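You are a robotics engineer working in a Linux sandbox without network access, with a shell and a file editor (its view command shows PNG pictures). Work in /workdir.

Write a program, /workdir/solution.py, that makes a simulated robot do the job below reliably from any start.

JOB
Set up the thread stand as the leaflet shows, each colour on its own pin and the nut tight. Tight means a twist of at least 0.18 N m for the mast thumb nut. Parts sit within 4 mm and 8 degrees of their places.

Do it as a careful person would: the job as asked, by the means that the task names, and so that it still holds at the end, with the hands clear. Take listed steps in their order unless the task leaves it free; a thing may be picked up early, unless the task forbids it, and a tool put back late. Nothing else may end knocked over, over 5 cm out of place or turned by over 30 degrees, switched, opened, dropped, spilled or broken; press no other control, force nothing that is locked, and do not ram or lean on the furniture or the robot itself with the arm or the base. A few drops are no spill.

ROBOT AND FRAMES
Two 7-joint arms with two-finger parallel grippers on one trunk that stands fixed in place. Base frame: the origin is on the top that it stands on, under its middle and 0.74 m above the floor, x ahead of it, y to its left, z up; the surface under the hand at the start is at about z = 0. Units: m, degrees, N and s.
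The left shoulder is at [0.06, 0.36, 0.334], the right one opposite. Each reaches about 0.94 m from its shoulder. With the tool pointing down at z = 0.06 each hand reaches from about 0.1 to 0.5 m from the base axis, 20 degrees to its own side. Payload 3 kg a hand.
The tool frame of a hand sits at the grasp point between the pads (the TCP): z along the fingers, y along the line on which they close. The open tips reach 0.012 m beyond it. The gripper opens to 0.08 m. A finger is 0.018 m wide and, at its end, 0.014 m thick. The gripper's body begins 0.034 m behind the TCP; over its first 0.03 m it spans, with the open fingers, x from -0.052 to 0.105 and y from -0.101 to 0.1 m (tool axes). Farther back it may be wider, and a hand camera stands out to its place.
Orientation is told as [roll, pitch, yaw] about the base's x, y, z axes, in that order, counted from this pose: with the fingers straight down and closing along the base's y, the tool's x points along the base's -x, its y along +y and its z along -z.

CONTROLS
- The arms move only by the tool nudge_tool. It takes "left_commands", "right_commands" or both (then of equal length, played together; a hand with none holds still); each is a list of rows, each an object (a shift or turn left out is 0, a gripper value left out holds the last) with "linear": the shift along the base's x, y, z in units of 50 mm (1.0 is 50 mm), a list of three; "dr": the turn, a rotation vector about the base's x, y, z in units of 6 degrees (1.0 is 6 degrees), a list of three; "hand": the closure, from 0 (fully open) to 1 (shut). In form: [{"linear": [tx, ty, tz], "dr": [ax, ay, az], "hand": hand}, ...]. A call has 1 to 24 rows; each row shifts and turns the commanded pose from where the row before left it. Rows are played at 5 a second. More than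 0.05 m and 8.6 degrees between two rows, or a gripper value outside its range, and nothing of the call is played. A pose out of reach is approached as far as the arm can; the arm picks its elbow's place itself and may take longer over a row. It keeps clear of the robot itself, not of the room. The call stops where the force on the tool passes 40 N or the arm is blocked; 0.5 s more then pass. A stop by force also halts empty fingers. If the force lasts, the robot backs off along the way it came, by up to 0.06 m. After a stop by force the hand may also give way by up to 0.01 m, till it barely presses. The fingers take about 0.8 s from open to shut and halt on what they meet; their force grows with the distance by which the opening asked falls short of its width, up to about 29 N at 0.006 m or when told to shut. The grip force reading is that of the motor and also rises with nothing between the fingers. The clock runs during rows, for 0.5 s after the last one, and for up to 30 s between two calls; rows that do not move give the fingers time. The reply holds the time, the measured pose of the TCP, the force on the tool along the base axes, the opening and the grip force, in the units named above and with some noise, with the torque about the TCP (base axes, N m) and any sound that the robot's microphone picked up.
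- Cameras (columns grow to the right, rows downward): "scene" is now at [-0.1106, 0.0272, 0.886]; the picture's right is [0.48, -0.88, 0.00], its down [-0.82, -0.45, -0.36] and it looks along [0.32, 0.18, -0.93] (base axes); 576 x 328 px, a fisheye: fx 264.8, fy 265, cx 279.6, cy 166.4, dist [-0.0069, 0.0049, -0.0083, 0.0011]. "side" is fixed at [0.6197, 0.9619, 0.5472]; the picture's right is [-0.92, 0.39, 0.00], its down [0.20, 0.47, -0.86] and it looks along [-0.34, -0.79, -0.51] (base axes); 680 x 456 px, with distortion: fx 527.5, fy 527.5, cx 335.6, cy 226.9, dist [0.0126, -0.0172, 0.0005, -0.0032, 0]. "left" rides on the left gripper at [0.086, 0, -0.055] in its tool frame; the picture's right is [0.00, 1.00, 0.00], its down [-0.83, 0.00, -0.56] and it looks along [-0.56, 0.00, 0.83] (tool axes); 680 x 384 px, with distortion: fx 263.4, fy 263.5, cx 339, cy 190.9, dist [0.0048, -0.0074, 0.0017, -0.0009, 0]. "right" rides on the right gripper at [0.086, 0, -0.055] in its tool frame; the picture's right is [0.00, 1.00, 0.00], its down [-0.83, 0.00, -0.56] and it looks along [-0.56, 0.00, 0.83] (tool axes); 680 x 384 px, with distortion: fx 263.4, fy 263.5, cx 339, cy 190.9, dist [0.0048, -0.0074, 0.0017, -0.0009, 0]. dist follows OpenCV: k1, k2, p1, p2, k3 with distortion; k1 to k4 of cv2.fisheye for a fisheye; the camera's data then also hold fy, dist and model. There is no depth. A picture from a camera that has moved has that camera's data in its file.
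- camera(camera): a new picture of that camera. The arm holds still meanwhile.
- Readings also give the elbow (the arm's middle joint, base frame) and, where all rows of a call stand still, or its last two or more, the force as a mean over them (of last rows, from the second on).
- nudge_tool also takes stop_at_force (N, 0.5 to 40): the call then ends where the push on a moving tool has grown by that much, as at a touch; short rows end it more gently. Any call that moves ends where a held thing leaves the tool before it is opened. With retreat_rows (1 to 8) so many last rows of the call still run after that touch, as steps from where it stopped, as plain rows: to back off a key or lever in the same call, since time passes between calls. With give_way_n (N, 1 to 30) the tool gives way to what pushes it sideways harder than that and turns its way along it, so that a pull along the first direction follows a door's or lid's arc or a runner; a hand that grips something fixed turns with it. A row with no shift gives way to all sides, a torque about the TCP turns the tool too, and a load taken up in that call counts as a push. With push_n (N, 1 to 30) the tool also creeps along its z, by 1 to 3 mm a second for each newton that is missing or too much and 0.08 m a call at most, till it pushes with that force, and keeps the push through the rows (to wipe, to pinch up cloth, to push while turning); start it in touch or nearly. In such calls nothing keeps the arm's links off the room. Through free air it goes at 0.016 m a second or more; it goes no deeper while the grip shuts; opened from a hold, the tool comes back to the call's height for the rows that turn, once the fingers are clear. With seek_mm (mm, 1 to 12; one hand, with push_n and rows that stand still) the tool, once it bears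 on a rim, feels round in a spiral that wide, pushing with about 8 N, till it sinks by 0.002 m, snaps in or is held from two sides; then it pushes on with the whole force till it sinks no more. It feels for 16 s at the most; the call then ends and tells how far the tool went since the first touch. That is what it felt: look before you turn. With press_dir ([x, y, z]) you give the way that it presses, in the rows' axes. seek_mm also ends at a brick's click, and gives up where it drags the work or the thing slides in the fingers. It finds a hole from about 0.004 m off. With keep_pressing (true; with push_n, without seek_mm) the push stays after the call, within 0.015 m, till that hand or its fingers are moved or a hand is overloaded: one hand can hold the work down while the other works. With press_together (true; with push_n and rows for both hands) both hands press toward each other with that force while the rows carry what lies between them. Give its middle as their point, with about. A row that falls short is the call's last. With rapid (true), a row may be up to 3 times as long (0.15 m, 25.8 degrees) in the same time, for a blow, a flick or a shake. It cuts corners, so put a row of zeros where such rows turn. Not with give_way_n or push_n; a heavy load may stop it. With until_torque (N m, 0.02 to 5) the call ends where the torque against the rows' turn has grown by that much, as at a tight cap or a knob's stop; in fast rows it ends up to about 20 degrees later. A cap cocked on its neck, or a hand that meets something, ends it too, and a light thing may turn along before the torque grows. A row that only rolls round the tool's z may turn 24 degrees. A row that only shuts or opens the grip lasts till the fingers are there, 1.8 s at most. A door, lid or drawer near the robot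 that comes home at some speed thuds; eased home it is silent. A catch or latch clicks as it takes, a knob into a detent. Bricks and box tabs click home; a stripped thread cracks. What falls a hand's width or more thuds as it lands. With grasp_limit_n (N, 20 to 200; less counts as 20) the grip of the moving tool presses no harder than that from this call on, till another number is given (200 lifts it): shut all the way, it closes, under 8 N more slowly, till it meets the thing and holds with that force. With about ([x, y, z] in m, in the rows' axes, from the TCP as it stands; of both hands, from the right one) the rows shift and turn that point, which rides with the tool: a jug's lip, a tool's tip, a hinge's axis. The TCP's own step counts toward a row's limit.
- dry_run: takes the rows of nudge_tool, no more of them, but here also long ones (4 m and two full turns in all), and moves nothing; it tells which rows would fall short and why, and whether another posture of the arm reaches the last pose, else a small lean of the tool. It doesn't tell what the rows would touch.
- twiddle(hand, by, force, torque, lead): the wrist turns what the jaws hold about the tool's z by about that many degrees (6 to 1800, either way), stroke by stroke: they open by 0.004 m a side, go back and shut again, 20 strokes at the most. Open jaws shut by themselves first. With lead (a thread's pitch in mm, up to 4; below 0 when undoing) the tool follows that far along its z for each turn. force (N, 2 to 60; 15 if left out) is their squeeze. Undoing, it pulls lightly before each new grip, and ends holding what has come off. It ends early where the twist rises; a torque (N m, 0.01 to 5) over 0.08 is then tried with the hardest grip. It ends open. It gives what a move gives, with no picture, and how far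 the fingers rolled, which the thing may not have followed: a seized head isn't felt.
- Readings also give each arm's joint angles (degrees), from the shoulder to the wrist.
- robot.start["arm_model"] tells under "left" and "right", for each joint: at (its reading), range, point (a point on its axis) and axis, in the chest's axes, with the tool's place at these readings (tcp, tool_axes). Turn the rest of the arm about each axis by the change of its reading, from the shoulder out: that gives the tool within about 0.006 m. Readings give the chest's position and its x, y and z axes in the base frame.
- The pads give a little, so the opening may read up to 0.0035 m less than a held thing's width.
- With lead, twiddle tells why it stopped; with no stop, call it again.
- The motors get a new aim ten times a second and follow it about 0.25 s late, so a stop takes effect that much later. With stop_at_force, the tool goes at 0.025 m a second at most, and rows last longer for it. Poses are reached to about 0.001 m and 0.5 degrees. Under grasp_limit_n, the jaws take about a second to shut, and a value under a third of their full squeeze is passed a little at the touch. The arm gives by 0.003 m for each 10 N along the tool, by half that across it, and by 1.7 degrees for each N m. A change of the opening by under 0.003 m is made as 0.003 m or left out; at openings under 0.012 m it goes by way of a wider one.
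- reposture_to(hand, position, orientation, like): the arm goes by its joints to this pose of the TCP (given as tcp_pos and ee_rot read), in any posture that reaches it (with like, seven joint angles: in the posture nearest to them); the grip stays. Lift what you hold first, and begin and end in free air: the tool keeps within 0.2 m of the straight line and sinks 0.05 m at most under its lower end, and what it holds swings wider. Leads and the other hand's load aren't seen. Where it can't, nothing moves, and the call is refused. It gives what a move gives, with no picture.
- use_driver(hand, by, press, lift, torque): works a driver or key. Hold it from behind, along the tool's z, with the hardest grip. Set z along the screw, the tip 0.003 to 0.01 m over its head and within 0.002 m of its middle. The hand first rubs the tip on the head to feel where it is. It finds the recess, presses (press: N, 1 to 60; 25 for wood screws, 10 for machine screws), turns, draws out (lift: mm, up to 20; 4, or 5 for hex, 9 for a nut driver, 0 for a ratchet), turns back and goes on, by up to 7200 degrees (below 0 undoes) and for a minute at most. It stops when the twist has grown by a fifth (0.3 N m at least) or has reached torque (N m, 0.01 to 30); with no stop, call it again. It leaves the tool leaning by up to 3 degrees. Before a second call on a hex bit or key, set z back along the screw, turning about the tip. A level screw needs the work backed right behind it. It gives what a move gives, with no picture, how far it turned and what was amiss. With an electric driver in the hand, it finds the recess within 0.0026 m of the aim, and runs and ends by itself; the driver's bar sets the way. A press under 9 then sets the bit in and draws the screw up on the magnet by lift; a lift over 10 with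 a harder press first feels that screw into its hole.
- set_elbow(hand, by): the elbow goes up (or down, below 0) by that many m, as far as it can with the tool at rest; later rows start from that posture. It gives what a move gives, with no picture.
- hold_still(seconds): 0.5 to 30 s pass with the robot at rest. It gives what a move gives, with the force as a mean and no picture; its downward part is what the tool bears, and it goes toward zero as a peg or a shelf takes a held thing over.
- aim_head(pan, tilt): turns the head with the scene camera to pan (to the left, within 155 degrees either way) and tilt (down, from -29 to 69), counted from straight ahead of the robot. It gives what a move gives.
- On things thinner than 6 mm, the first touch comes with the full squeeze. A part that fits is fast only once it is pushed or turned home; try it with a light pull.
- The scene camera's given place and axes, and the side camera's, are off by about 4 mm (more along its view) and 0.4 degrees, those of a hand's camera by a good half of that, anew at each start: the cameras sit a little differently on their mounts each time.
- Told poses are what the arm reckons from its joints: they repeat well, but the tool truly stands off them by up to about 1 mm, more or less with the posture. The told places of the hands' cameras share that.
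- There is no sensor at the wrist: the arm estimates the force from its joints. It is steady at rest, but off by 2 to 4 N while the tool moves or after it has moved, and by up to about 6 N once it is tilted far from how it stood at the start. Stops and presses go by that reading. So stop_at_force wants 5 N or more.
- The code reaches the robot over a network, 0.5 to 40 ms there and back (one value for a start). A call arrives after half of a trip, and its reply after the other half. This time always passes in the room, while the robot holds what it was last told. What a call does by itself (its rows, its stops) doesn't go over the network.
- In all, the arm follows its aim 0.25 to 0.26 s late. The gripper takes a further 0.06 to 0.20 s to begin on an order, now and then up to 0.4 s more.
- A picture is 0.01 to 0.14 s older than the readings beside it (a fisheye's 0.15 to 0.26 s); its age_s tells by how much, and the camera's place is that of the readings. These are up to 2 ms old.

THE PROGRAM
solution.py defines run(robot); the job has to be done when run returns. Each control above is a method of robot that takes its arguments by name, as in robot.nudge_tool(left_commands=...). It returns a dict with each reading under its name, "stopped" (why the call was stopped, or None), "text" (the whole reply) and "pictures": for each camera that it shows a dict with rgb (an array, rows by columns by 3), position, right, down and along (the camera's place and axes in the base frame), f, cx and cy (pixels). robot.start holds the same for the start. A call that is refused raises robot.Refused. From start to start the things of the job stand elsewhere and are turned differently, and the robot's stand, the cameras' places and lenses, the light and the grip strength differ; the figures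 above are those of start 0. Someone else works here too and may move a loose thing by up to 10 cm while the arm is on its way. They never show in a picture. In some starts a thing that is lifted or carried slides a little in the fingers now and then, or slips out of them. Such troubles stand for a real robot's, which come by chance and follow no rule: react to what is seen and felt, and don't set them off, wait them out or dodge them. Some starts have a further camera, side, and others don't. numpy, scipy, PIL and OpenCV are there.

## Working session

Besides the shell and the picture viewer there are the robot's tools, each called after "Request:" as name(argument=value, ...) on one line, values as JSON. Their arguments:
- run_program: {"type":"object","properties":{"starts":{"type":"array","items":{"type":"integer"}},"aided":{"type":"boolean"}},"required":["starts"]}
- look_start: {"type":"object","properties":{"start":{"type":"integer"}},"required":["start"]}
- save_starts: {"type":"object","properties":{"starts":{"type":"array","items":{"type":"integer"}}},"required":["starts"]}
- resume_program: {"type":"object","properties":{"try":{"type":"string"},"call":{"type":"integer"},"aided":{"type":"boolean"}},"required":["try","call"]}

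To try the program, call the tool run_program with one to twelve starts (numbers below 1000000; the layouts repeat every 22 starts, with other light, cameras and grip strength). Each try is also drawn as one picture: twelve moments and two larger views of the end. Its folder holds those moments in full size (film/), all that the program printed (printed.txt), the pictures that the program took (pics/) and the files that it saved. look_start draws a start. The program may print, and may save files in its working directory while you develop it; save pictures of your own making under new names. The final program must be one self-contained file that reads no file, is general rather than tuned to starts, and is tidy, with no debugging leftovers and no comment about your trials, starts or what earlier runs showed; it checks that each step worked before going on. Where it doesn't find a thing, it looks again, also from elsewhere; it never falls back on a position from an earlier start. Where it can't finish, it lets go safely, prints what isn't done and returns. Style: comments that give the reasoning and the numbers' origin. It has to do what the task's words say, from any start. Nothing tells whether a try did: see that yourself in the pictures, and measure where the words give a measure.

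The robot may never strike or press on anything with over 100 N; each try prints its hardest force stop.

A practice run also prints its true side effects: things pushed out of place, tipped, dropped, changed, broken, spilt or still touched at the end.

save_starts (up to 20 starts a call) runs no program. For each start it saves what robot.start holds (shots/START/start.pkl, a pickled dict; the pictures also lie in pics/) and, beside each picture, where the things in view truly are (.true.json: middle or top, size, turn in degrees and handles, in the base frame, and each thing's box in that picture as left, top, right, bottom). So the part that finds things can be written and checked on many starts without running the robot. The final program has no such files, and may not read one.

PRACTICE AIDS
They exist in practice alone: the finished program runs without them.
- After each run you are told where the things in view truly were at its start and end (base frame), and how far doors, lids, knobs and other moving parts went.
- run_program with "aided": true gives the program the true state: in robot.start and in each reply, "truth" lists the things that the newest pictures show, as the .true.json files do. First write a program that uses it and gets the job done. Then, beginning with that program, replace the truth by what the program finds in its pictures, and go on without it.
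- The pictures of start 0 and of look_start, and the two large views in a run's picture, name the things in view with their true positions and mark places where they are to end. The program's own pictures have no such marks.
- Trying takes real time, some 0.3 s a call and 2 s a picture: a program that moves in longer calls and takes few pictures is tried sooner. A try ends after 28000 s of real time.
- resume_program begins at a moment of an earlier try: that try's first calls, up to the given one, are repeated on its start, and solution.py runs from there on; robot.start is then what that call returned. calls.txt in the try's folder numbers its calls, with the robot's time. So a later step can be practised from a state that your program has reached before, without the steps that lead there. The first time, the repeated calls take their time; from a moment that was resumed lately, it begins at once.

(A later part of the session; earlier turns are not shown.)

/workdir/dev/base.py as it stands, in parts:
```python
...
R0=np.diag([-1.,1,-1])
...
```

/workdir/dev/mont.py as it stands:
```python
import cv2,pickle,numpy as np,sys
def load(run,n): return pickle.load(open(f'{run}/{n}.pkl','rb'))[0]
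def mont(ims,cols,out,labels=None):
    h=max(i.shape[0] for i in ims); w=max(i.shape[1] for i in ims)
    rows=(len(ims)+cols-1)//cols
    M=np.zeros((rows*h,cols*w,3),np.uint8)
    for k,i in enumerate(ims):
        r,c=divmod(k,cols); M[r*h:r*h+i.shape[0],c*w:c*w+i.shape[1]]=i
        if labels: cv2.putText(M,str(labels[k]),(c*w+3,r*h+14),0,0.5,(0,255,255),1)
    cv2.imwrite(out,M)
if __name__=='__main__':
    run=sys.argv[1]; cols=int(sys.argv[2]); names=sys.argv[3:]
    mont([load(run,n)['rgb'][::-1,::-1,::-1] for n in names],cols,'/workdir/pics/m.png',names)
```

Request:
run_program(starts=[33,34,35,36,37,38,39,40,41,42,43], aided=true)

```text
start 33: the program ran to its end; ended at 33 s after 30 calls; force stops 0; side effects: none; picture: runs/007_start33/film.png
truly, at the start (base frame, m): thread stand base middle [0.412, -0.005, 0.045], turned 1.0 degrees; cone pad middle [0.253, -0.162, 0.013], turned -90.0 degrees; cone holder middle [0.42, -0.16, 0.033], turned -90.0 degrees; overlock cone middle [0.429, 0.163, 0.067], turned -92.0 degrees; cone pad middle [0.228, -0.241, 0.013], turned -180.0 degrees; cone holder middle [0.404, -0.247, 0.033], turned -40.0 degrees; overlock cone middle [0.295, 0.262, 0.067], turned 156.0 degrees; cone pad middle [0.253, -0.338, 0.013], turned -90.0 degrees; cone holder middle [0.396, -0.33, 0.033], turned 44.0 degrees; overlock cone middle [0.157, 0.186, 0.059], turned -48.0 degrees; cone pad middle [0.34, -0.162, 0.013], turned -90.0 degrees; cone holder middle [0.485, -0.21, 0.033], turned -90.0 degrees; overlock cone middle [0.418, 0.268, 0.067], turned -125.0 degrees; square mast middle [0.483, -0.295, 0.118], turned -90.0 degrees; thread guide arm middle [0.32, 0.36, 0.018], turned 0.0 degrees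; thread guide arm middle [0.32, 0.41, 0.018], turned 0.0 degrees
truly, at the end (base frame, m): thread stand base middle [0.412, -0.005, 0.045], turned 1.0 degrees; cone pad middle [0.253, -0.162, 0.013], turned -90.0 degrees; cone holder middle [0.42, -0.16, 0.033], turned -90.0 degrees; overlock cone middle [0.429, 0.163, 0.067], turned -92.0 degrees; cone pad middle [0.228, -0.241, 0.013], turned -180.0 degrees; cone holder middle [0.404, -0.247, 0.033], turned -40.0 degrees; overlock cone middle [0.295, 0.262, 0.067], turned 156.0 degrees; cone pad middle [0.253, -0.338, 0.013], turned -90.0 degrees; cone holder middle [0.396, -0.33, 0.033], turned 44.0 degrees; overlock cone middle [0.157, 0.186, 0.059], turned -48.0 degrees; cone pad middle [0.34, -0.162, 0.013], turned -90.0 degrees; cone holder middle [0.485, -0.21, 0.033], turned -90.0 degrees; overlock cone middle [0.418, 0.268, 0.067], turned -125.0 degrees; square mast middle [0.483, -0.295, 0.118], turned -90.0 degrees; thread guide arm middle [0.32, 0.36, 0.018], turned 0.0 degrees; thread guide arm middle [0.32, 0.41, 0.018], turned 0.0 degrees

start 34: the program ran to its end; ended at 32 s after 30 calls; force stops 0; side effects: none; picture: runs/007_start34/film.png
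truly, at the start (base frame, m): thread stand base middle [0.366, 0.059, 0.045], turned -91.0 degrees; cone pad middle [0.213, -0.109, 0.013], turned -102.0 degrees; cone holder middle [0.42, -0.11, 0.033], turned -90.0 degrees; overlock cone middle [0.446, 0.349, 0.067], turned -12.0 degrees; cone pad middle [0.282, -0.288, 0.013], turned -178.0 degrees; cone holder middle [0.403, -0.198, 0.033], turned -146.0 degrees; overlock cone middle [0.25, 0.362, 0.067], turned 14.0 degrees; cone pad middle [0.139, -0.245, 0.005], turned 94.0 degrees; cone holder middle [0.415, -0.285, 0.033], turned -90.0 degrees; overlock cone middle [0.172, 0.266, 0.063], turned 55.0 degrees; cone pad middle [0.34, -0.112, 0.013], turned -90.0 degrees; cone holder middle [0.495, -0.119, 0.033], turned 13.0 degrees; overlock cone middle [0.445, 0.256, 0.067], turned -10.0 degrees; square mast middle [0.483, -0.245, 0.118], turned -90.0 degrees; thread guide arm middle [0.316, 0.43, 0.018], turned -3.0 degrees; thread guide arm middle [0.319, 0.479, 0.018], turned -3.0 degrees
truly, at the end (base frame, m): thread stand base middle [0.366, 0.059, 0.045], turned -91.0 degrees; cone pad middle [0.213, -0.109, 0.013], turned -102.0 degrees; cone holder middle [0.42, -0.11, 0.033], turned -90.0 degrees; overlock cone middle [0.446, 0.349, 0.067], turned -12.0 degrees; cone pad middle [0.282, -0.288, 0.013], turned -178.0 degrees; cone holder middle [0.403, -0.198, 0.033], turned -146.0 degrees; overlock cone middle [0.25, 0.362, 0.067], turned 14.0 degrees; cone pad middle [0.139, -0.245, 0.005], turned 94.0 degrees; cone holder middle [0.415, -0.285, 0.033], turned -90.0 degrees; overlock cone middle [0.172, 0.266, 0.063], turned 55.0 degrees; cone pad middle [0.34, -0.112, 0.013], turned -90.0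 degrees; cone holder middle [0.495, -0.119, 0.033], turned 13.0 degrees; overlock cone middle [0.445, 0.256, 0.067], turned -10.0 degrees; square mast middle [0.483, -0.245, 0.118], turned -90.0 degrees; thread guide arm middle [0.316, 0.43, 0.018], turned -3.0 degrees; thread guide arm middle [0.319, 0.479, 0.018], turned -3.0 degrees

start 35: the program ran to its end; ended at 32 s after 30 calls; force stops 0; side effects: none; picture: runs/007_start35/film.png
truly, at the start (base frame, m): thread stand base middle [0.355, 0.05, 0.045], turned -90.0 degrees; cone pad middle [0.253, -0.112, 0.013], turned -90.0 degrees; cone holder middle [0.42, -0.11, 0.033], turned -90.0 degrees; overlock cone middle [0.47, 0.209, 0.067], turned 143.0 degrees; cone pad middle [0.305, -0.197, 0.013], turned -29.0 degrees; cone holder middle [0.394, -0.211, 0.033], turned -14.0 degrees; overlock cone middle [0.263, 0.318, 0.067], turned -90.0 degrees; cone pad middle [0.153, -0.245, 0.005], turned 72.0 degrees; cone holder middle [0.444, -0.303, 0.033], turned -169.0 degrees; overlock cone middle [0.306, 0.212, 0.067], turned 108.0 degrees; cone pad middle [0.34, -0.112, 0.013], turned -90.0 degrees; cone holder middle [0.494, -0.131, 0.033], turned -139.0 degrees; overlock cone middle [0.431, 0.336, 0.067], turned 172.0 degrees; square mast middle [0.483, -0.245, 0.118], turned -90.0 degrees; thread guide arm middle [0.32, 0.41, 0.018], turned 0.0 degrees; thread guide arm middle [0.32, 0.46, 0.018], turned 0.0 degrees
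truly, at the end (base frame, m): thread stand base middle [0.355, 0.05, 0.045], turned -90.0 degrees; cone pad middle [0.253, -0.112, 0.013], turned -90.0 degrees; cone holder middle [0.42, -0.11, 0.033], turned -90.0 degrees; overlock cone middle [0.47, 0.209, 0.067], turned 143.0 degrees; cone pad middle [0.305, -0.197, 0.013], turned -29.0 degrees; cone holder middle [0.394, -0.211, 0.033], turned -14.0 degrees; overlock cone middle [0.263, 0.318, 0.067], turned -90.0 degrees; cone pad middle [0.153, -0.245, 0.005], turned 72.0 degrees; cone holder middle [0.444, -0.303, 0.033], turned -169.0 degrees; overlock cone middle [0.306, 0.212, 0.067], turned 108.0 degrees; cone pad middle [0.34, -0.112, 0.013], turned -90.0 degrees; cone holder middle [0.494, -0.131, 0.033], turned -139.0 degrees; overlock cone middle [0.431, 0.336, 0.067], turned 172.0 degrees; square mast middle [0.483, -0.245, 0.118], turned -90.0 degrees; thread guide arm middle [0.32, 0.41, 0.018], turned 0.0 degrees; thread guide arm middle [0.32, 0.46, 0.018], turned 0.0 degrees

start 36: the program ran to its end; ended at 32 s after 30 calls; force stops 0; side effects: none; picture: runs/007_start36/film.png
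truly, at the start (base frame, m): thread stand base middle [0.376, -0.155, 0.045], turned -91.0 degrees; cone pad middle [0.253, -0.312, 0.013], turned -90.0 degrees; cone holder middle [0.471, -0.311, 0.033], turned 78.0 degrees; overlock cone middle [0.391, 0.009, 0.067], turned -156.0 degrees; cone pad middle [0.282, -0.416, 0.013], turned 65.0 degrees; cone holder middle [0.415, -0.39, 0.033], turned -90.0 degrees; overlock cone middle [0.24, 0.143, 0.067], turned 150.0 degrees; cone pad middle [0.146, -0.515, 0.005], turned -138.0 degrees; cone holder middle [0.41, -0.458, 0.033], turned -165.0 degrees; overlock cone middle [0.169, 0.016, 0.059], turned 89.0 degrees; cone pad middle [0.34, -0.312, 0.013], turned -90.0 degrees; cone holder middle [0.485, -0.392, 0.033], turned 138.0 degrees; overlock cone middle [0.435, 0.121, 0.067], turned -6.0 degrees; square mast middle [0.483, -0.445, 0.118], turned -90.0 degrees; thread guide arm middle [0.32, 0.21, 0.018], turned 0.0 degrees; thread guide arm middle [0.32, 0.26, 0.018], turned 0.0 degrees
truly, at the end (base frame, m): thread stand base middle [0.376, -0.155, 0.045], turned -91.0 degrees; cone pad middle [0.253, -0.312, 0.013], turned -90.0 degrees; cone holder middle [0.471, -0.311, 0.033], turned 78.0 degrees; overlock cone middle [0.391, 0.009, 0.067], turned -156.0 degrees; cone pad middle [0.282, -0.416, 0.013], turned 65.0 degrees; cone holder middle [0.415, -0.39, 0.033], turned -90.0 degrees; overlock cone middle [0.24, 0.143, 0.067], turned 150.0 degrees; cone pad middle [0.146, -0.515, 0.005], turned -138.0 degrees; cone holder middle [0.41, -0.458, 0.033], turned -165.0 degrees; overlock cone middle [0.169, 0.016, 0.059], turned 89.0 degrees; cone pad middle [0.34, -0.312, 0.013], turned -90.0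 degrees; cone holder middle [0.485, -0.392, 0.033], turned 138.0 degrees; overlock cone middle [0.435, 0.121, 0.067], turned -6.0 degrees; square mast middle [0.483, -0.445, 0.118], turned -90.0 degrees; thread guide arm middle [0.32, 0.21, 0.018], turned 0.0 degrees; thread guide arm middle [0.32, 0.26, 0.018], turned 0.0 degrees
STOP stopped in row 2 (left hand): the arm was blocked (forearm on something outside); the commanded pose is now the measured one

start 37: the program ran to its end; ended at 33 s after 30 calls; force stops 0; side effects: none; picture: runs/007_start37/film.png
truly, at the start (base frame, m): thread stand base middle [0.355, 0.15, 0.045], turned -90.0 degrees; cone pad middle [0.151, -0.012, 0.005], turned -124.0 degrees; cone holder middle [0.42, -0.01, 0.033], turned -90.0 degrees; overlock cone middle [0.408, 0.31, 0.067], turned 153.0 degrees; cone pad middle [0.253, -0.1, 0.013], turned -90.0 degrees; cone holder middle [0.397, -0.115, 0.033], turned 11.0 degrees; overlock cone middle [0.231, 0.424, 0.067], turned -79.0 degrees; cone pad middle [0.146, -0.162, 0.005], turned -136.0 degrees; cone holder middle [0.415, -0.185, 0.033], turned -90.0 degrees; overlock cone middle [0.304, 0.324, 0.067], turned 93.0 degrees; cone pad middle [0.34, -0.012, 0.013], turned -90.0 degrees; cone holder middle [0.498, -0.048, 0.033], turned 16.0 degrees; overlock cone middle [0.424, 0.423, 0.067], turned -85.0 degrees; square mast middle [0.483, -0.145, 0.118], turned -90.0 degrees; thread guide arm middle [0.32, 0.51, 0.018], turned 0.0 degrees; thread guide arm middle [0.32, 0.56, 0.018], turned 0.0 degrees
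truly, at the end (base frame, m): thread stand base middle [0.355, 0.15, 0.045], turned -90.0 degrees; cone pad middle [0.151, -0.012, 0.005], turned -124.0 degrees; cone holder middle [0.42, -0.01, 0.033], turned -90.0 degrees; overlock cone middle [0.408, 0.31, 0.067], turned 153.0 degrees; cone pad middle [0.253, -0.1, 0.013], turned -90.0 degrees; cone holder middle [0.397, -0.115, 0.033], turned 11.0 degrees; overlock cone middle [0.231, 0.424, 0.067], turned -79.0 degrees; cone pad middle [0.146, -0.162, 0.005], turned -136.0 degrees; cone holder middle [0.415, -0.185, 0.033], turned -90.0 degrees; overlock cone middle [0.304, 0.324, 0.067], turned 93.0 degrees; cone pad middle [0.34, -0.012, 0.013], turned -90.0 degrees; cone holder middle [0.498, -0.048, 0.033], turned 16.0 degrees; overlock cone middle [0.424, 0.423, 0.067], turned -85.0 degrees; square mast middle [0.483, -0.145, 0.118], turned -90.0 degrees; thread guide arm middle [0.32, 0.51, 0.018], turned 0.0 degrees; thread guide arm middle [0.32, 0.56, 0.018], turned 0.0 degrees

start 38: the program ran to its end; ended at 35 s after 30 calls; force stops 0; side effects: none; picture: runs/007_start38/film.png
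truly, at the start (base frame, m): thread stand base middle [0.355, -0.15, 0.045], turned -90.0 degrees; cone pad middle [0.253, -0.312, 0.013], turned -90.0 degrees; cone holder middle [0.42, -0.31, 0.033], turned -90.0 degrees; overlock cone middle [0.42, 0.018, 0.067], turned 124.0 degrees; cone pad middle [0.253, -0.4, 0.013], turned -90.0 degrees; cone holder middle [0.386, -0.418, 0.033], turned -111.0 degrees; overlock cone middle [0.28, 0.099, 0.067], turned -1.0 degrees; cone pad middle [0.169, -0.501, 0.005], turned 64.0 degrees; cone holder middle [0.478, -0.505, 0.033], turned -167.0 degrees; overlock cone middle [0.107, 0.021, 0.059], turned -81.0 degrees; cone pad middle [0.335, -0.304, 0.013], turned -50.0 degrees; cone holder middle [0.49, -0.371, 0.033], turned 157.0 degrees; overlock cone middle [0.449, 0.135, 0.067], turned -61.0 degrees; square mast middle [0.483, -0.445, 0.118], turned -90.0 degrees; thread guide arm middle [0.32, 0.21, 0.018], turned 0.0 degrees; thread guide arm middle [0.32, 0.26, 0.018], turned 0.0 degrees
truly, at the end (base frame, m): thread stand base middle [0.355, -0.15, 0.045], turned -90.0 degrees; cone pad middle [0.253, -0.312, 0.013], turned -90.0 degrees; cone holder middle [0.42, -0.31, 0.033], turned -90.0 degrees; overlock cone middle [0.42, 0.018, 0.067], turned 124.0 degrees; cone pad middle [0.253, -0.4, 0.013], turned -90.0 degrees; cone holder middle [0.386, -0.418, 0.033], turned -111.0 degrees; overlock cone middle [0.28, 0.099, 0.067], turned -1.0 degrees; cone pad middle [0.169, -0.501, 0.005], turned 64.0 degrees; cone holder middle [0.478, -0.505, 0.033], turned -167.0 degrees; overlock cone middle [0.107, 0.021, 0.059], turned -81.0 degrees; cone pad middle [0.335, -0.304, 0.013], turned -50.0 degrees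; cone holder middle [0.49, -0.371, 0.033], turned 157.0 degrees; overlock cone middle [0.449, 0.135, 0.067], turned -61.0 degrees; square mast middle [0.483, -0.445, 0.118], turned -90.0 degrees; thread guide arm middle [0.32, 0.21, 0.018], turned 0.0 degrees; thread guide arm middle [0.32, 0.26, 0.018], turned 0.0 degrees

start 39: the program ran to its end; ended at 32 s after 30 calls; force stops 0; side effects: none; picture: runs/007_start39/film.png
truly, at the start (base frame, m): thread stand base middle [0.347, 0.051, 0.045], turned -86.0 degrees; cone pad middle [0.253, -0.112, 0.013], turned -90.0 degrees; cone holder middle [0.42, -0.11, 0.033], turned -90.0 degrees; overlock cone middle [0.36, 0.234, 0.067], turned -90.0 degrees; cone pad middle [0.291, -0.255, 0.013], turned 9.0 degrees; cone holder middle [0.375, -0.203, 0.033], turned 170.0 degrees; overlock cone middle [0.245, 0.345, 0.067], turned -6.0 degrees; cone pad middle [0.166, -0.247, 0.005], turned -168.0 degrees; cone holder middle [0.415, -0.285, 0.033], turned -90.0 degrees; overlock cone middle [0.234, 0.237, 0.067], turned 146.0 degrees; cone pad middle [0.34, -0.112, 0.013], turned -90.0 degrees; cone holder middle [0.485, -0.16, 0.033], turned -90.0 degrees; overlock cone middle [0.405, 0.323, 0.067], turned 3.0 degrees; square mast middle [0.483, -0.245, 0.118], turned -90.0 degrees; thread guide arm middle [0.323, 0.422, 0.018], turned 0.0 degrees; thread guide arm middle [0.322, 0.472, 0.018], turned 0.0 degrees
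truly, at the end (base frame, m): thread stand base middle [0.347, 0.051, 0.045], turned -86.0 degrees; cone pad middle [0.253, -0.112, 0.013], turned -90.0 degrees; cone holder middle [0.42, -0.11, 0.033], turned -90.0 degrees; overlock cone middle [0.36, 0.234, 0.067], turned -90.0 degrees; cone pad middle [0.291, -0.255, 0.013], turned 9.0 degrees; cone holder middle [0.375, -0.203, 0.033], turned 170.0 degrees; overlock cone middle [0.245, 0.345, 0.067], turned -6.0 degrees; cone pad middle [0.166, -0.247, 0.005], turned -168.0 degrees; cone holder middle [0.415, -0.285, 0.033], turned -90.0 degrees; overlock cone middle [0.234, 0.237, 0.067], turned 146.0 degrees; cone pad middle [0.34, -0.112, 0.013], turned -90.0 degrees; cone holder middle [0.485, -0.16, 0.033], turned -90.0 degrees; overlock cone middle [0.405, 0.323, 0.067], turned 3.0 degrees; square mast middle [0.483, -0.245, 0.118], turned -90.0 degrees; thread guide arm middle [0.323, 0.422, 0.018], turned 0.0 degrees; thread guide arm middle [0.322, 0.472, 0.018], turned 0.0 degrees

start 40: the program ran to its end; ended at 34 s after 30 calls; force stops 0; side effects: none; picture: runs/007_start40/film.png
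truly, at the start (base frame, m): thread stand base middle [0.29, -0.046, 0.045], turned -92.0 degrees; cone pad middle [0.108, -0.205, 0.005], turned 56.0 degrees; cone holder middle [0.358, -0.2, 0.033], turned 5.0 degrees; overlock cone middle [0.391, 0.139, 0.067], turned 166.0 degrees; cone pad middle [0.209, -0.217, 0.013], turned -70.0 degrees; cone holder middle [0.377, -0.294, 0.033], turned -30.0 degrees; overlock cone middle [0.108, 0.222, 0.059], turned 152.0 degrees; cone pad middle [0.185, -0.384, 0.013], turned -144.0 degrees; cone holder middle [0.332, -0.398, 0.033], turned 33.0 degrees; overlock cone middle [0.087, 0.118, 0.059], turned -94.0 degrees; cone pad middle [0.29, -0.212, 0.013], turned -90.0 degrees; cone holder middle [0.44, -0.4, 0.033], turned 126.0 degrees; overlock cone middle [0.322, 0.245, 0.067], turned 173.0 degrees; square mast middle [0.433, -0.345, 0.118], turned -90.0 degrees; thread guide arm middle [0.27, 0.31, 0.018], turned 0.0 degrees; thread guide arm middle [0.27, 0.36, 0.018], turned 0.0 degrees
truly, at the end (base frame, m): thread stand base middle [0.29, -0.046, 0.045], turned -92.0 degrees; cone pad middle [0.108, -0.205, 0.005], turned 56.0 degrees; cone holder middle [0.358, -0.2, 0.033], turned 5.0 degrees; overlock cone middle [0.391, 0.139, 0.067], turned 166.0 degrees; cone pad middle [0.209, -0.217, 0.013], turned -70.0 degrees; cone holder middle [0.377, -0.294, 0.033], turned -30.0 degrees; overlock cone middle [0.108, 0.222, 0.059], turned 152.0 degrees; cone pad middle [0.185, -0.384, 0.013], turned -144.0 degrees; cone holder middle [0.332, -0.398, 0.033], turned 33.0 degrees; overlock cone middle [0.087, 0.118, 0.059], turned -94.0 degrees; cone pad middle [0.29, -0.212, 0.013], turned -90.0 degrees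; cone holder middle [0.44, -0.4, 0.033], turned 126.0 degrees; overlock cone middle [0.322, 0.245, 0.067], turned 173.0 degrees; square mast middle [0.433, -0.345, 0.118], turned -90.0 degrees; thread guide arm middle [0.27, 0.31, 0.018], turned 0.0 degrees; thread guide arm middle [0.27, 0.36, 0.018], turned 0.0 degrees
STOP stopped in row 5 (right hand): the arm was blocked (forearm on something outside); the commanded pose is now the measured one

start 41: the program ran to its end; ended at 32 s after 30 calls; force stops 0; side effects: none; picture: runs/007_start41/film.png
truly, at the start (base frame, m): thread stand base middle [0.355, 0.0, 0.045], turned -90.0 degrees; cone pad middle [0.253, -0.162, 0.013], turned -90.0 degrees; cone holder middle [0.42, -0.16, 0.033], turned -90.0 degrees; overlock cone middle [0.391, 0.155, 0.067], turned 32.0 degrees; cone pad middle [0.214, -0.239, 0.013], turned -167.0 degrees; cone holder middle [0.391, -0.241, 0.033], turned -87.0 degrees; overlock cone middle [0.263, 0.268, 0.067], turned -90.0 degrees; cone pad middle [0.225, -0.366, 0.013], turned -104.0 degrees; cone holder middle [0.439, -0.348, 0.033], turned -61.0 degrees; overlock cone middle [0.134, 0.191, 0.059], turned 117.0 degrees; cone pad middle [0.34, -0.162, 0.013], turned -90.0 degrees; cone holder middle [0.496, -0.2, 0.033], turned -38.0 degrees; overlock cone middle [0.439, 0.294, 0.067], turned -34.0 degrees; square mast middle [0.483, -0.295, 0.118], turned -90.0 degrees; thread guide arm middle [0.32, 0.36, 0.018], turned 0.0 degrees; thread guide arm middle [0.32, 0.41, 0.018], turned 0.0 degrees
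truly, at the end (base frame, m): thread stand base middle [0.355, 0.0, 0.045], turned -90.0 degrees; cone pad middle [0.253, -0.162, 0.013], turned -90.0 degrees; cone holder middle [0.42, -0.16, 0.033], turned -90.0 degrees; overlock cone middle [0.391, 0.155, 0.067], turned 32.0 degrees; cone pad middle [0.214, -0.239, 0.013], turned -167.0 degrees; cone holder middle [0.391, -0.241, 0.033], turned -87.0 degrees; overlock cone middle [0.263, 0.268, 0.067], turned -90.0 degrees; cone pad middle [0.225, -0.366, 0.013], turned -104.0 degrees; cone holder middle [0.439, -0.348, 0.033], turned -61.0 degrees; overlock cone middle [0.134, 0.191, 0.059], turned 117.0 degrees; cone pad middle [0.34, -0.162, 0.013], turned -90.0 degrees; cone holder middle [0.496, -0.2, 0.033], turned -38.0 degrees; overlock cone middle [0.439, 0.294, 0.067], turned -34.0 degrees; square mast middle [0.483, -0.295, 0.118], turned -90.0 degrees; thread guide arm middle [0.32, 0.36, 0.018], turned 0.0 degrees; thread guide arm middle [0.32, 0.41, 0.018], turned 0.0 degrees

start 42: the program ran to its end; ended at 33 s after 30 calls; force stops 0; side effects: none; picture: runs/007_start42/film.png
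truly, at the start (base frame, m): thread stand base middle [0.343, 0.148, 0.045], turned -91.0 degrees; cone pad middle [0.217, -0.014, 0.013], turned 45.0 degrees; cone holder middle [0.376, -0.015, 0.033], turned -179.0 degrees; overlock cone middle [0.456, 0.373, 0.067], turned 150.0 degrees; cone pad middle [0.253, -0.1, 0.013], turned -90.0 degrees; cone holder middle [0.424, -0.074, 0.033], turned 1.0 degrees; overlock cone middle [0.232, 0.422, 0.067], turned 163.0 degrees; cone pad middle [0.137, -0.227, 0.005], turned -42.0 degrees; cone holder middle [0.437, -0.2, 0.033], turned 7.0 degrees; overlock cone middle [0.258, 0.336, 0.067], turned -95.0 degrees; cone pad middle [0.343, -0.177, 0.013], turned 178.0 degrees; cone holder middle [0.485, -0.06, 0.033], turned -90.0 degrees; overlock cone middle [0.354, 0.44, 0.067], turned -64.0 degrees; square mast middle [0.483, -0.145, 0.118], turned -90.0 degrees; thread guide arm middle [0.33, 0.519, 0.018], turned -5.0 degrees; thread guide arm middle [0.334, 0.569, 0.018], turned -5.0 degrees
truly, at the end (base frame, m): thread stand base middle [0.343, 0.148, 0.045], turned -91.0 degrees; cone pad middle [0.217, -0.014, 0.013], turned 45.0 degrees; cone holder middle [0.376, -0.015, 0.033], turned -179.0 degrees; overlock cone middle [0.456, 0.373, 0.067], turned 150.0 degrees; cone pad middle [0.253, -0.1, 0.013], turned -90.0 degrees; cone holder middle [0.424, -0.074, 0.033], turned 1.0 degrees; overlock cone middle [0.232, 0.422, 0.067], turned 163.0 degrees; cone pad middle [0.137, -0.227, 0.005], turned -42.0 degrees; cone holder middle [0.437, -0.2, 0.033], turned 7.0 degrees; overlock cone middle [0.258, 0.336, 0.067], turned -95.0 degrees; cone pad middle [0.343, -0.177, 0.013], turned 178.0 degrees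; cone holder middle [0.485, -0.06, 0.033], turned -90.0 degrees; overlock cone middle [0.354, 0.44, 0.067], turned -64.0 degrees; square mast middle [0.483, -0.145, 0.118], turned -90.0 degrees; thread guide arm middle [0.33, 0.519, 0.018], turned -5.0 degrees; thread guide arm middle [0.334, 0.569, 0.018], turned -5.0 degrees

start 43: the program ran to its end; ended at 33 s after 30 calls; force stops 0; side effects: none; picture: runs/007_start43/film.png
truly, at the start (base frame, m): thread stand base middle [0.355, -0.045, 0.045], turned -89.0 degrees; cone pad middle [0.253, -0.212, 0.013], turned -90.0 degrees; cone holder middle [0.465, -0.229, 0.033], turned 170.0 degrees; overlock cone middle [0.376, 0.118, 0.067], turned -1.0 degrees; cone pad middle [0.256, -0.288, 0.013], turned -92.0 degrees; cone holder middle [0.415, -0.29, 0.033], turned -90.0 degrees; overlock cone middle [0.263, 0.218, 0.067], turned -90.0 degrees; cone pad middle [0.202, -0.379, 0.011], turned -80.0 degrees; cone holder middle [0.473, -0.393, 0.033], turned 172.0 degrees; overlock cone middle [0.117, 0.19, 0.059], turned -140.0 degrees; cone pad middle [0.34, -0.212, 0.013], turned -90.0 degrees; cone holder middle [0.302, -0.437, 0.03], turned -178.0 degrees; overlock cone middle [0.426, 0.208, 0.067], turned -180.0 degrees; square mast middle [0.483, -0.345, 0.118], turned -90.0 degrees; thread guide arm middle [0.32, 0.31, 0.018], turned 0.0 degrees; thread guide arm middle [0.32, 0.36, 0.018], turned 0.0 degrees
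truly, at the end (base frame, m): thread stand base middle [0.355, -0.045, 0.045], turned -89.0 degrees; cone pad middle [0.253, -0.212, 0.013], turned -90.0 degrees; cone holder middle [0.465, -0.229, 0.033], turned 170.0 degrees; overlock cone middle [0.376, 0.118, 0.067], turned -1.0 degrees; cone pad middle [0.256, -0.288, 0.013], turned -92.0 degrees; cone holder middle [0.415, -0.29, 0.033], turned -90.0 degrees; overlock cone middle [0.263, 0.218, 0.067], turned -90.0 degrees; cone pad middle [0.202, -0.379, 0.011], turned -80.0 degrees; cone holder middle [0.473, -0.393, 0.033], turned 172.0 degrees; overlock cone middle [0.117, 0.19, 0.059], turned -140.0 degrees; cone pad middle [0.34, -0.212, 0.013], turned -90.0 degrees; cone holder middle [0.302, -0.437, 0.03], turned -178.0 degrees; overlock cone middle [0.426, 0.208, 0.067], turned -180.0 degrees; square mast middle [0.483, -0.345, 0.118], turned -90.0 degrees; thread guide arm middle [0.32, 0.31, 0.018], turned 0.0 degrees; thread guide arm middle [0.32, 0.36, 0.018], turned 0.0 degrees
```

```bash
cd /workdir
python3 - <<'E'
import sys,glob; sys.path.insert(0,'dev')
from mont import *
rs=sorted(glob.glob('runs/00[67]_*'),key=lambda r:int(r.split('start')[1]))
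mont([load(r,'R5')['rgb'][::-1,::-1,::-1][95:345,170:520] for r in rs],5,'pics/m.png',[r[-2:] for r in rs])
mont([load(r,'R0')['rgb'][::-1,::-1,::-1][30:330,130:580] for r in rs],4,'pics/l.png',[r[-2:] for r in rs])
E
```

```text
(no output)
```

View /workdir/pics/m.png

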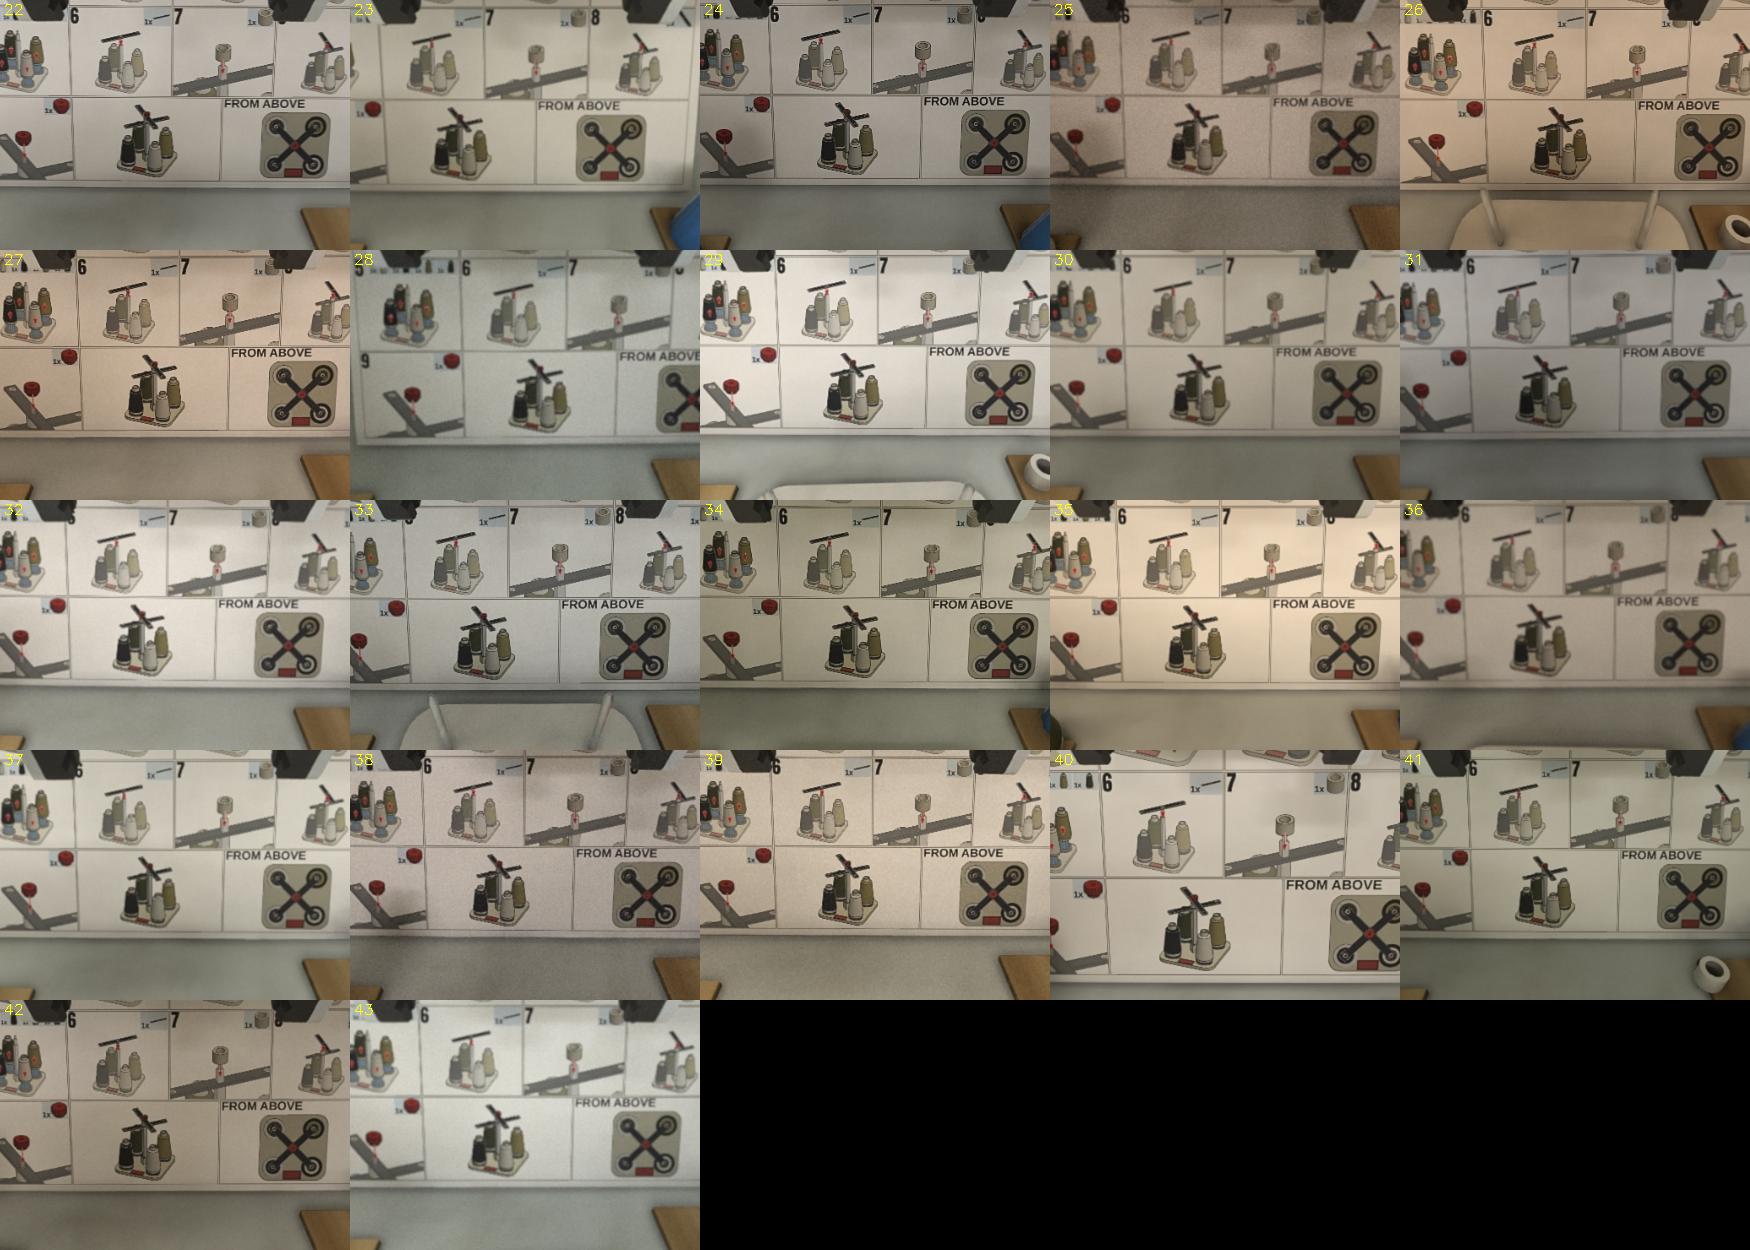

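View /workdir/pics/l.png

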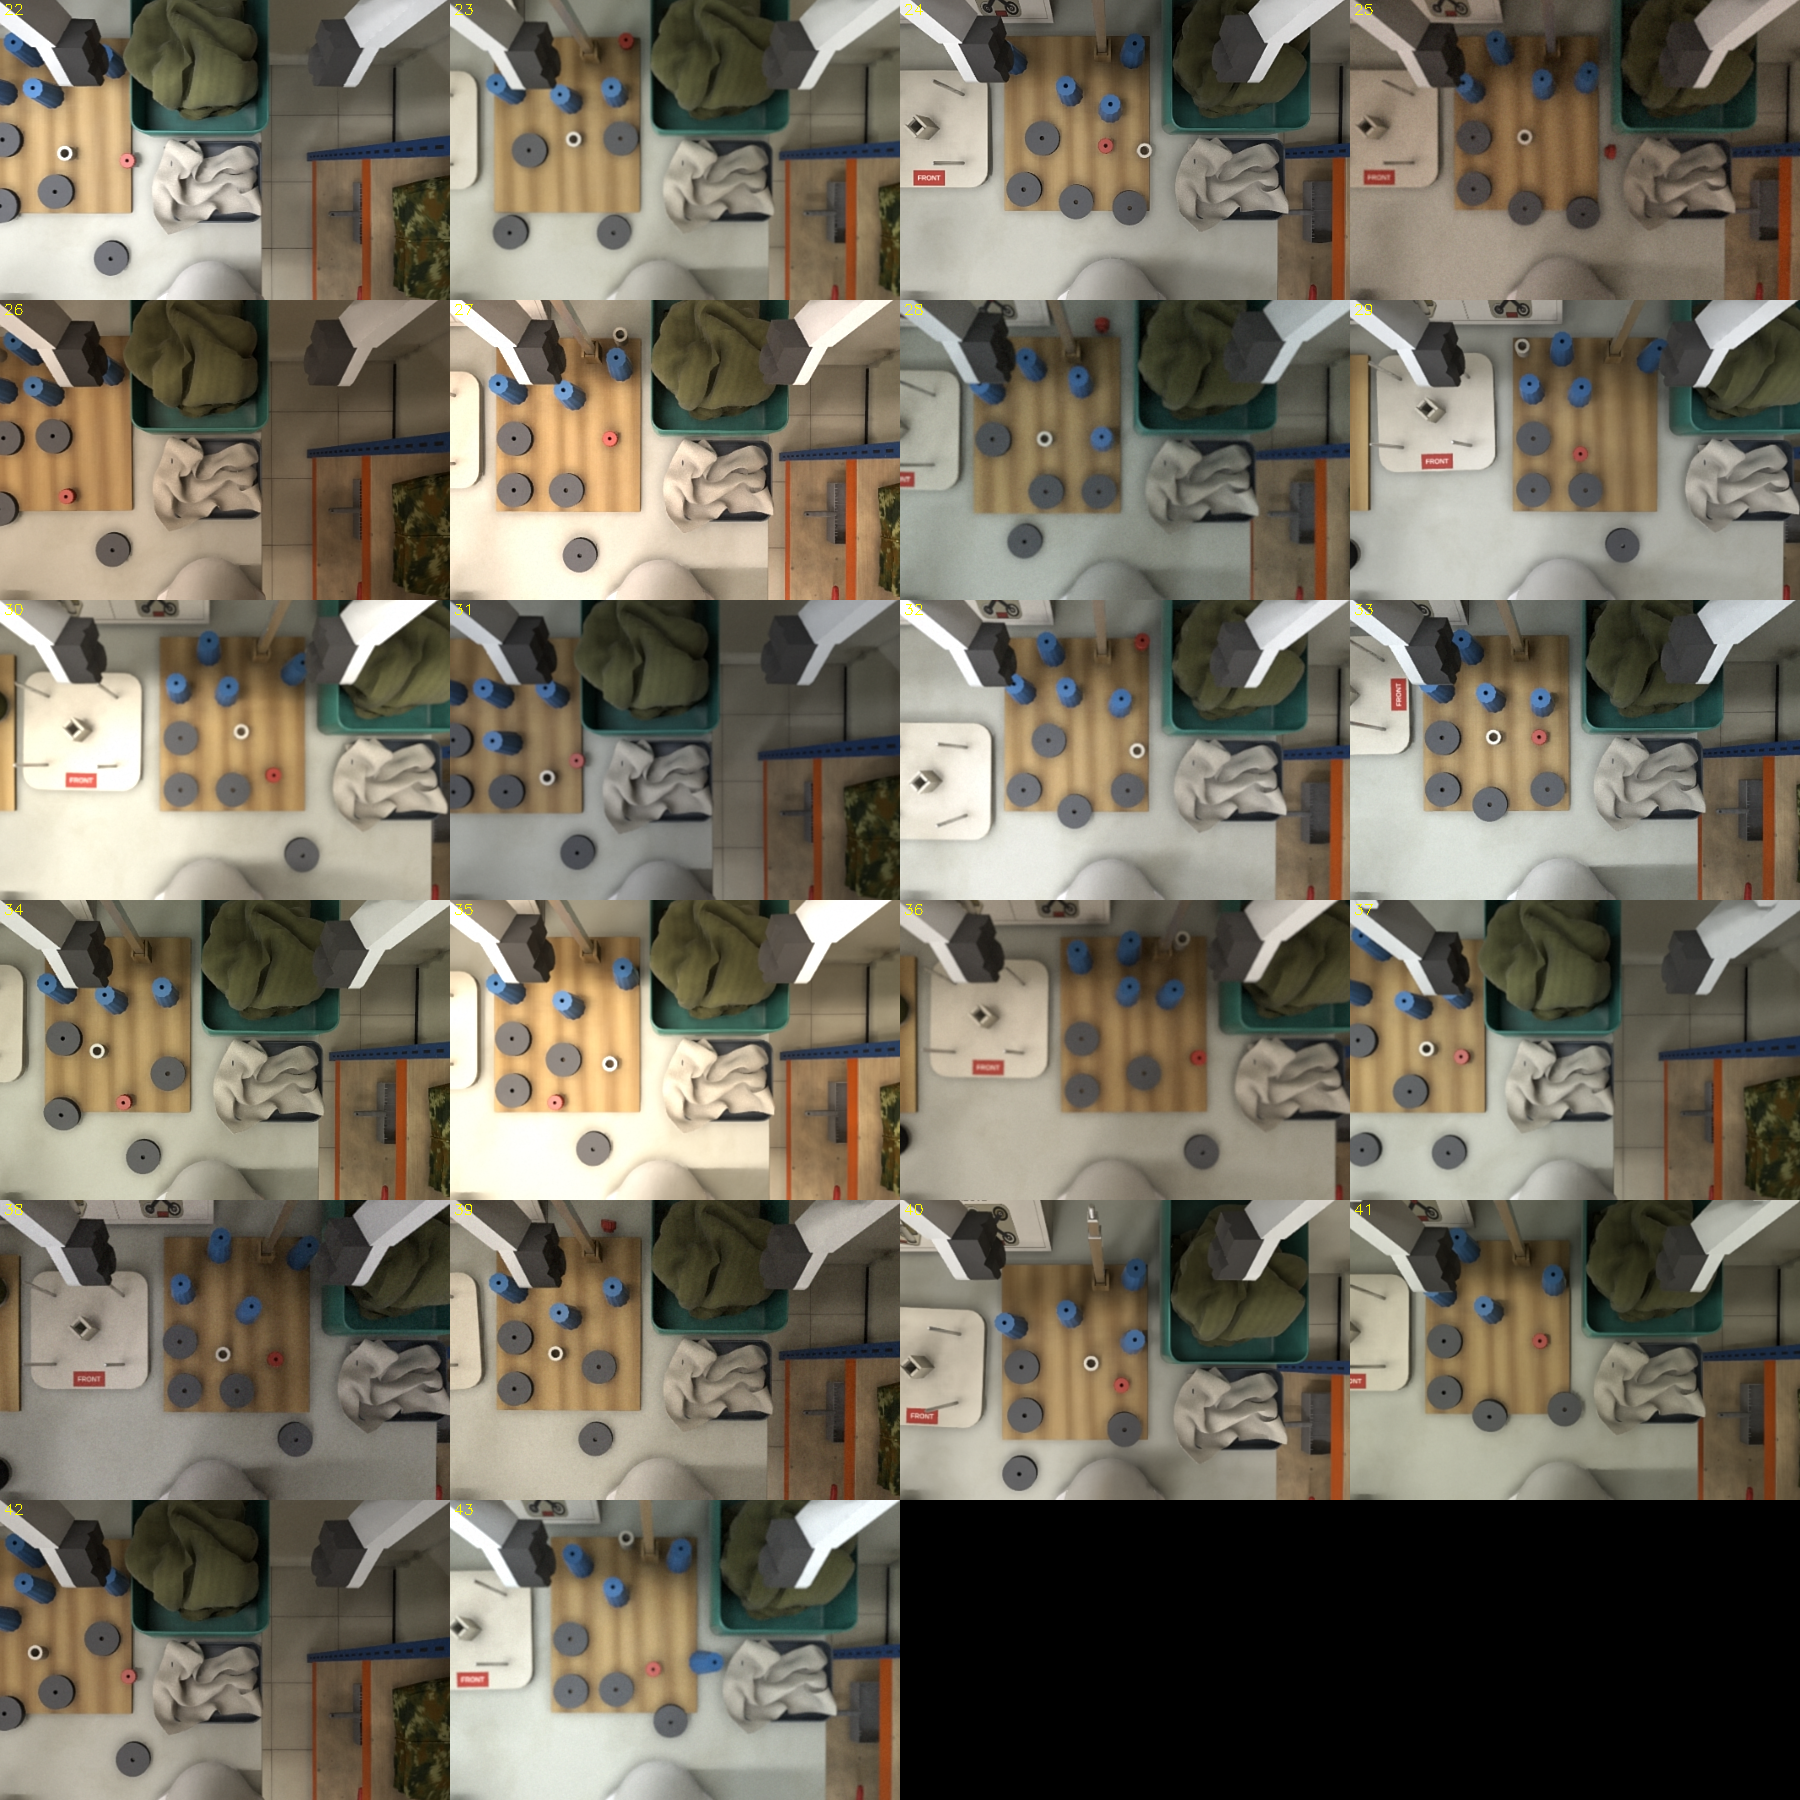

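```bash
cd /workdir
python3 - <<'E'
import sys,glob; sys.path.insert(0,'dev')
from mont import *
for r in ['runs/007_start36','runs/007_start40']:
    for n in 'R0 L0 L1 L2 L3 L4 L5 L6 R1 R2 R3 R4 R5'.split():
        p=load(r,n); print(n,p['position'].round(3),end='; ')
    print(); print(' '.join(l.split()[1]+l.split()[3][0] for l in open(r+'/calls.txt')))
import os
print(os.listdir('runs/007_start36/film'))
mont([cv2.imread(f'shots/{s}/pics/000_side.png') for s in (14,18,1,10)],2,'pics/m.png')
E
```

```text
R0 [ 0.301 -0.361  0.46 ]; L0 [ 0.454 -0.071  0.415]; L1 [0.36  0.127 0.36 ]; L2 [ 0.22  -0.005  0.361]; L3 [ 0.348 -0.077  0.256]; L4 [ 0.263 -0.194  0.238]; L5 [0.314 0.047 0.255]; L6 [0.264 0.226 0.255]; R1 [ 0.401 -0.455  0.37 ]; R2 [ 0.22  -0.375  0.359]; R3 [ 0.35  -0.233  0.255]; R4 [ 0.264 -0.114  0.237]; R5 [ 0.372 -0.154  0.242]; 
1.2n 1.9n 3.6n 3.6c 4.5n 4.6c 6.7n 6.7c 8.6n 8.6c 11.2n 11.2c 14.3n 14.4c 16.3n 16.3c 18.1n 18.1c 20.0n 21.7n 21.8c 23.6n 23.7c 25.2n 27.7n 27.8c 30.9n 30.9c 32.4n 32.5c
R0 [ 0.3   -0.36   0.459]; L0 [0.3   0.281 0.46 ]; L1 [0.36  0.235 0.359]; L2 [0.22  0.104 0.361]; L3 [0.262 0.032 0.256]; L4 [ 0.177 -0.086  0.238]; L5 [0.315 0.154 0.256]; L6 [0.264 0.335 0.255]; R1 [ 0.382 -0.348  0.37 ]; R2 [ 0.221 -0.266  0.359]; R3 [ 0.263 -0.123  0.255]; R4 [ 0.179 -0.006  0.237]; R5 [ 0.372 -0.046  0.242]; 
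1.2n 2.0n 3.7n 3.7c 6.0n 6.0c 7.5n 7.6c 9.3n 9.3c 11.8n 11.8c 15.0n 15.0c 17.1n 17.1c 18.8n 18.8c 20.4n 23.0n 23.0c 24.7n 24.7c 26.4n 28.9n 28.9c 32.0n 32.0c 34.0n 34.0c
['02_7s.png', '11_32s.png', '05_20s.png', '04_14s.png', '08_25s.png', '06_20s.png', '00_0s.png', '03_14s.png', '10_31s.png', '07_25s.png', '01_7s.png', '09_31s.png']
```

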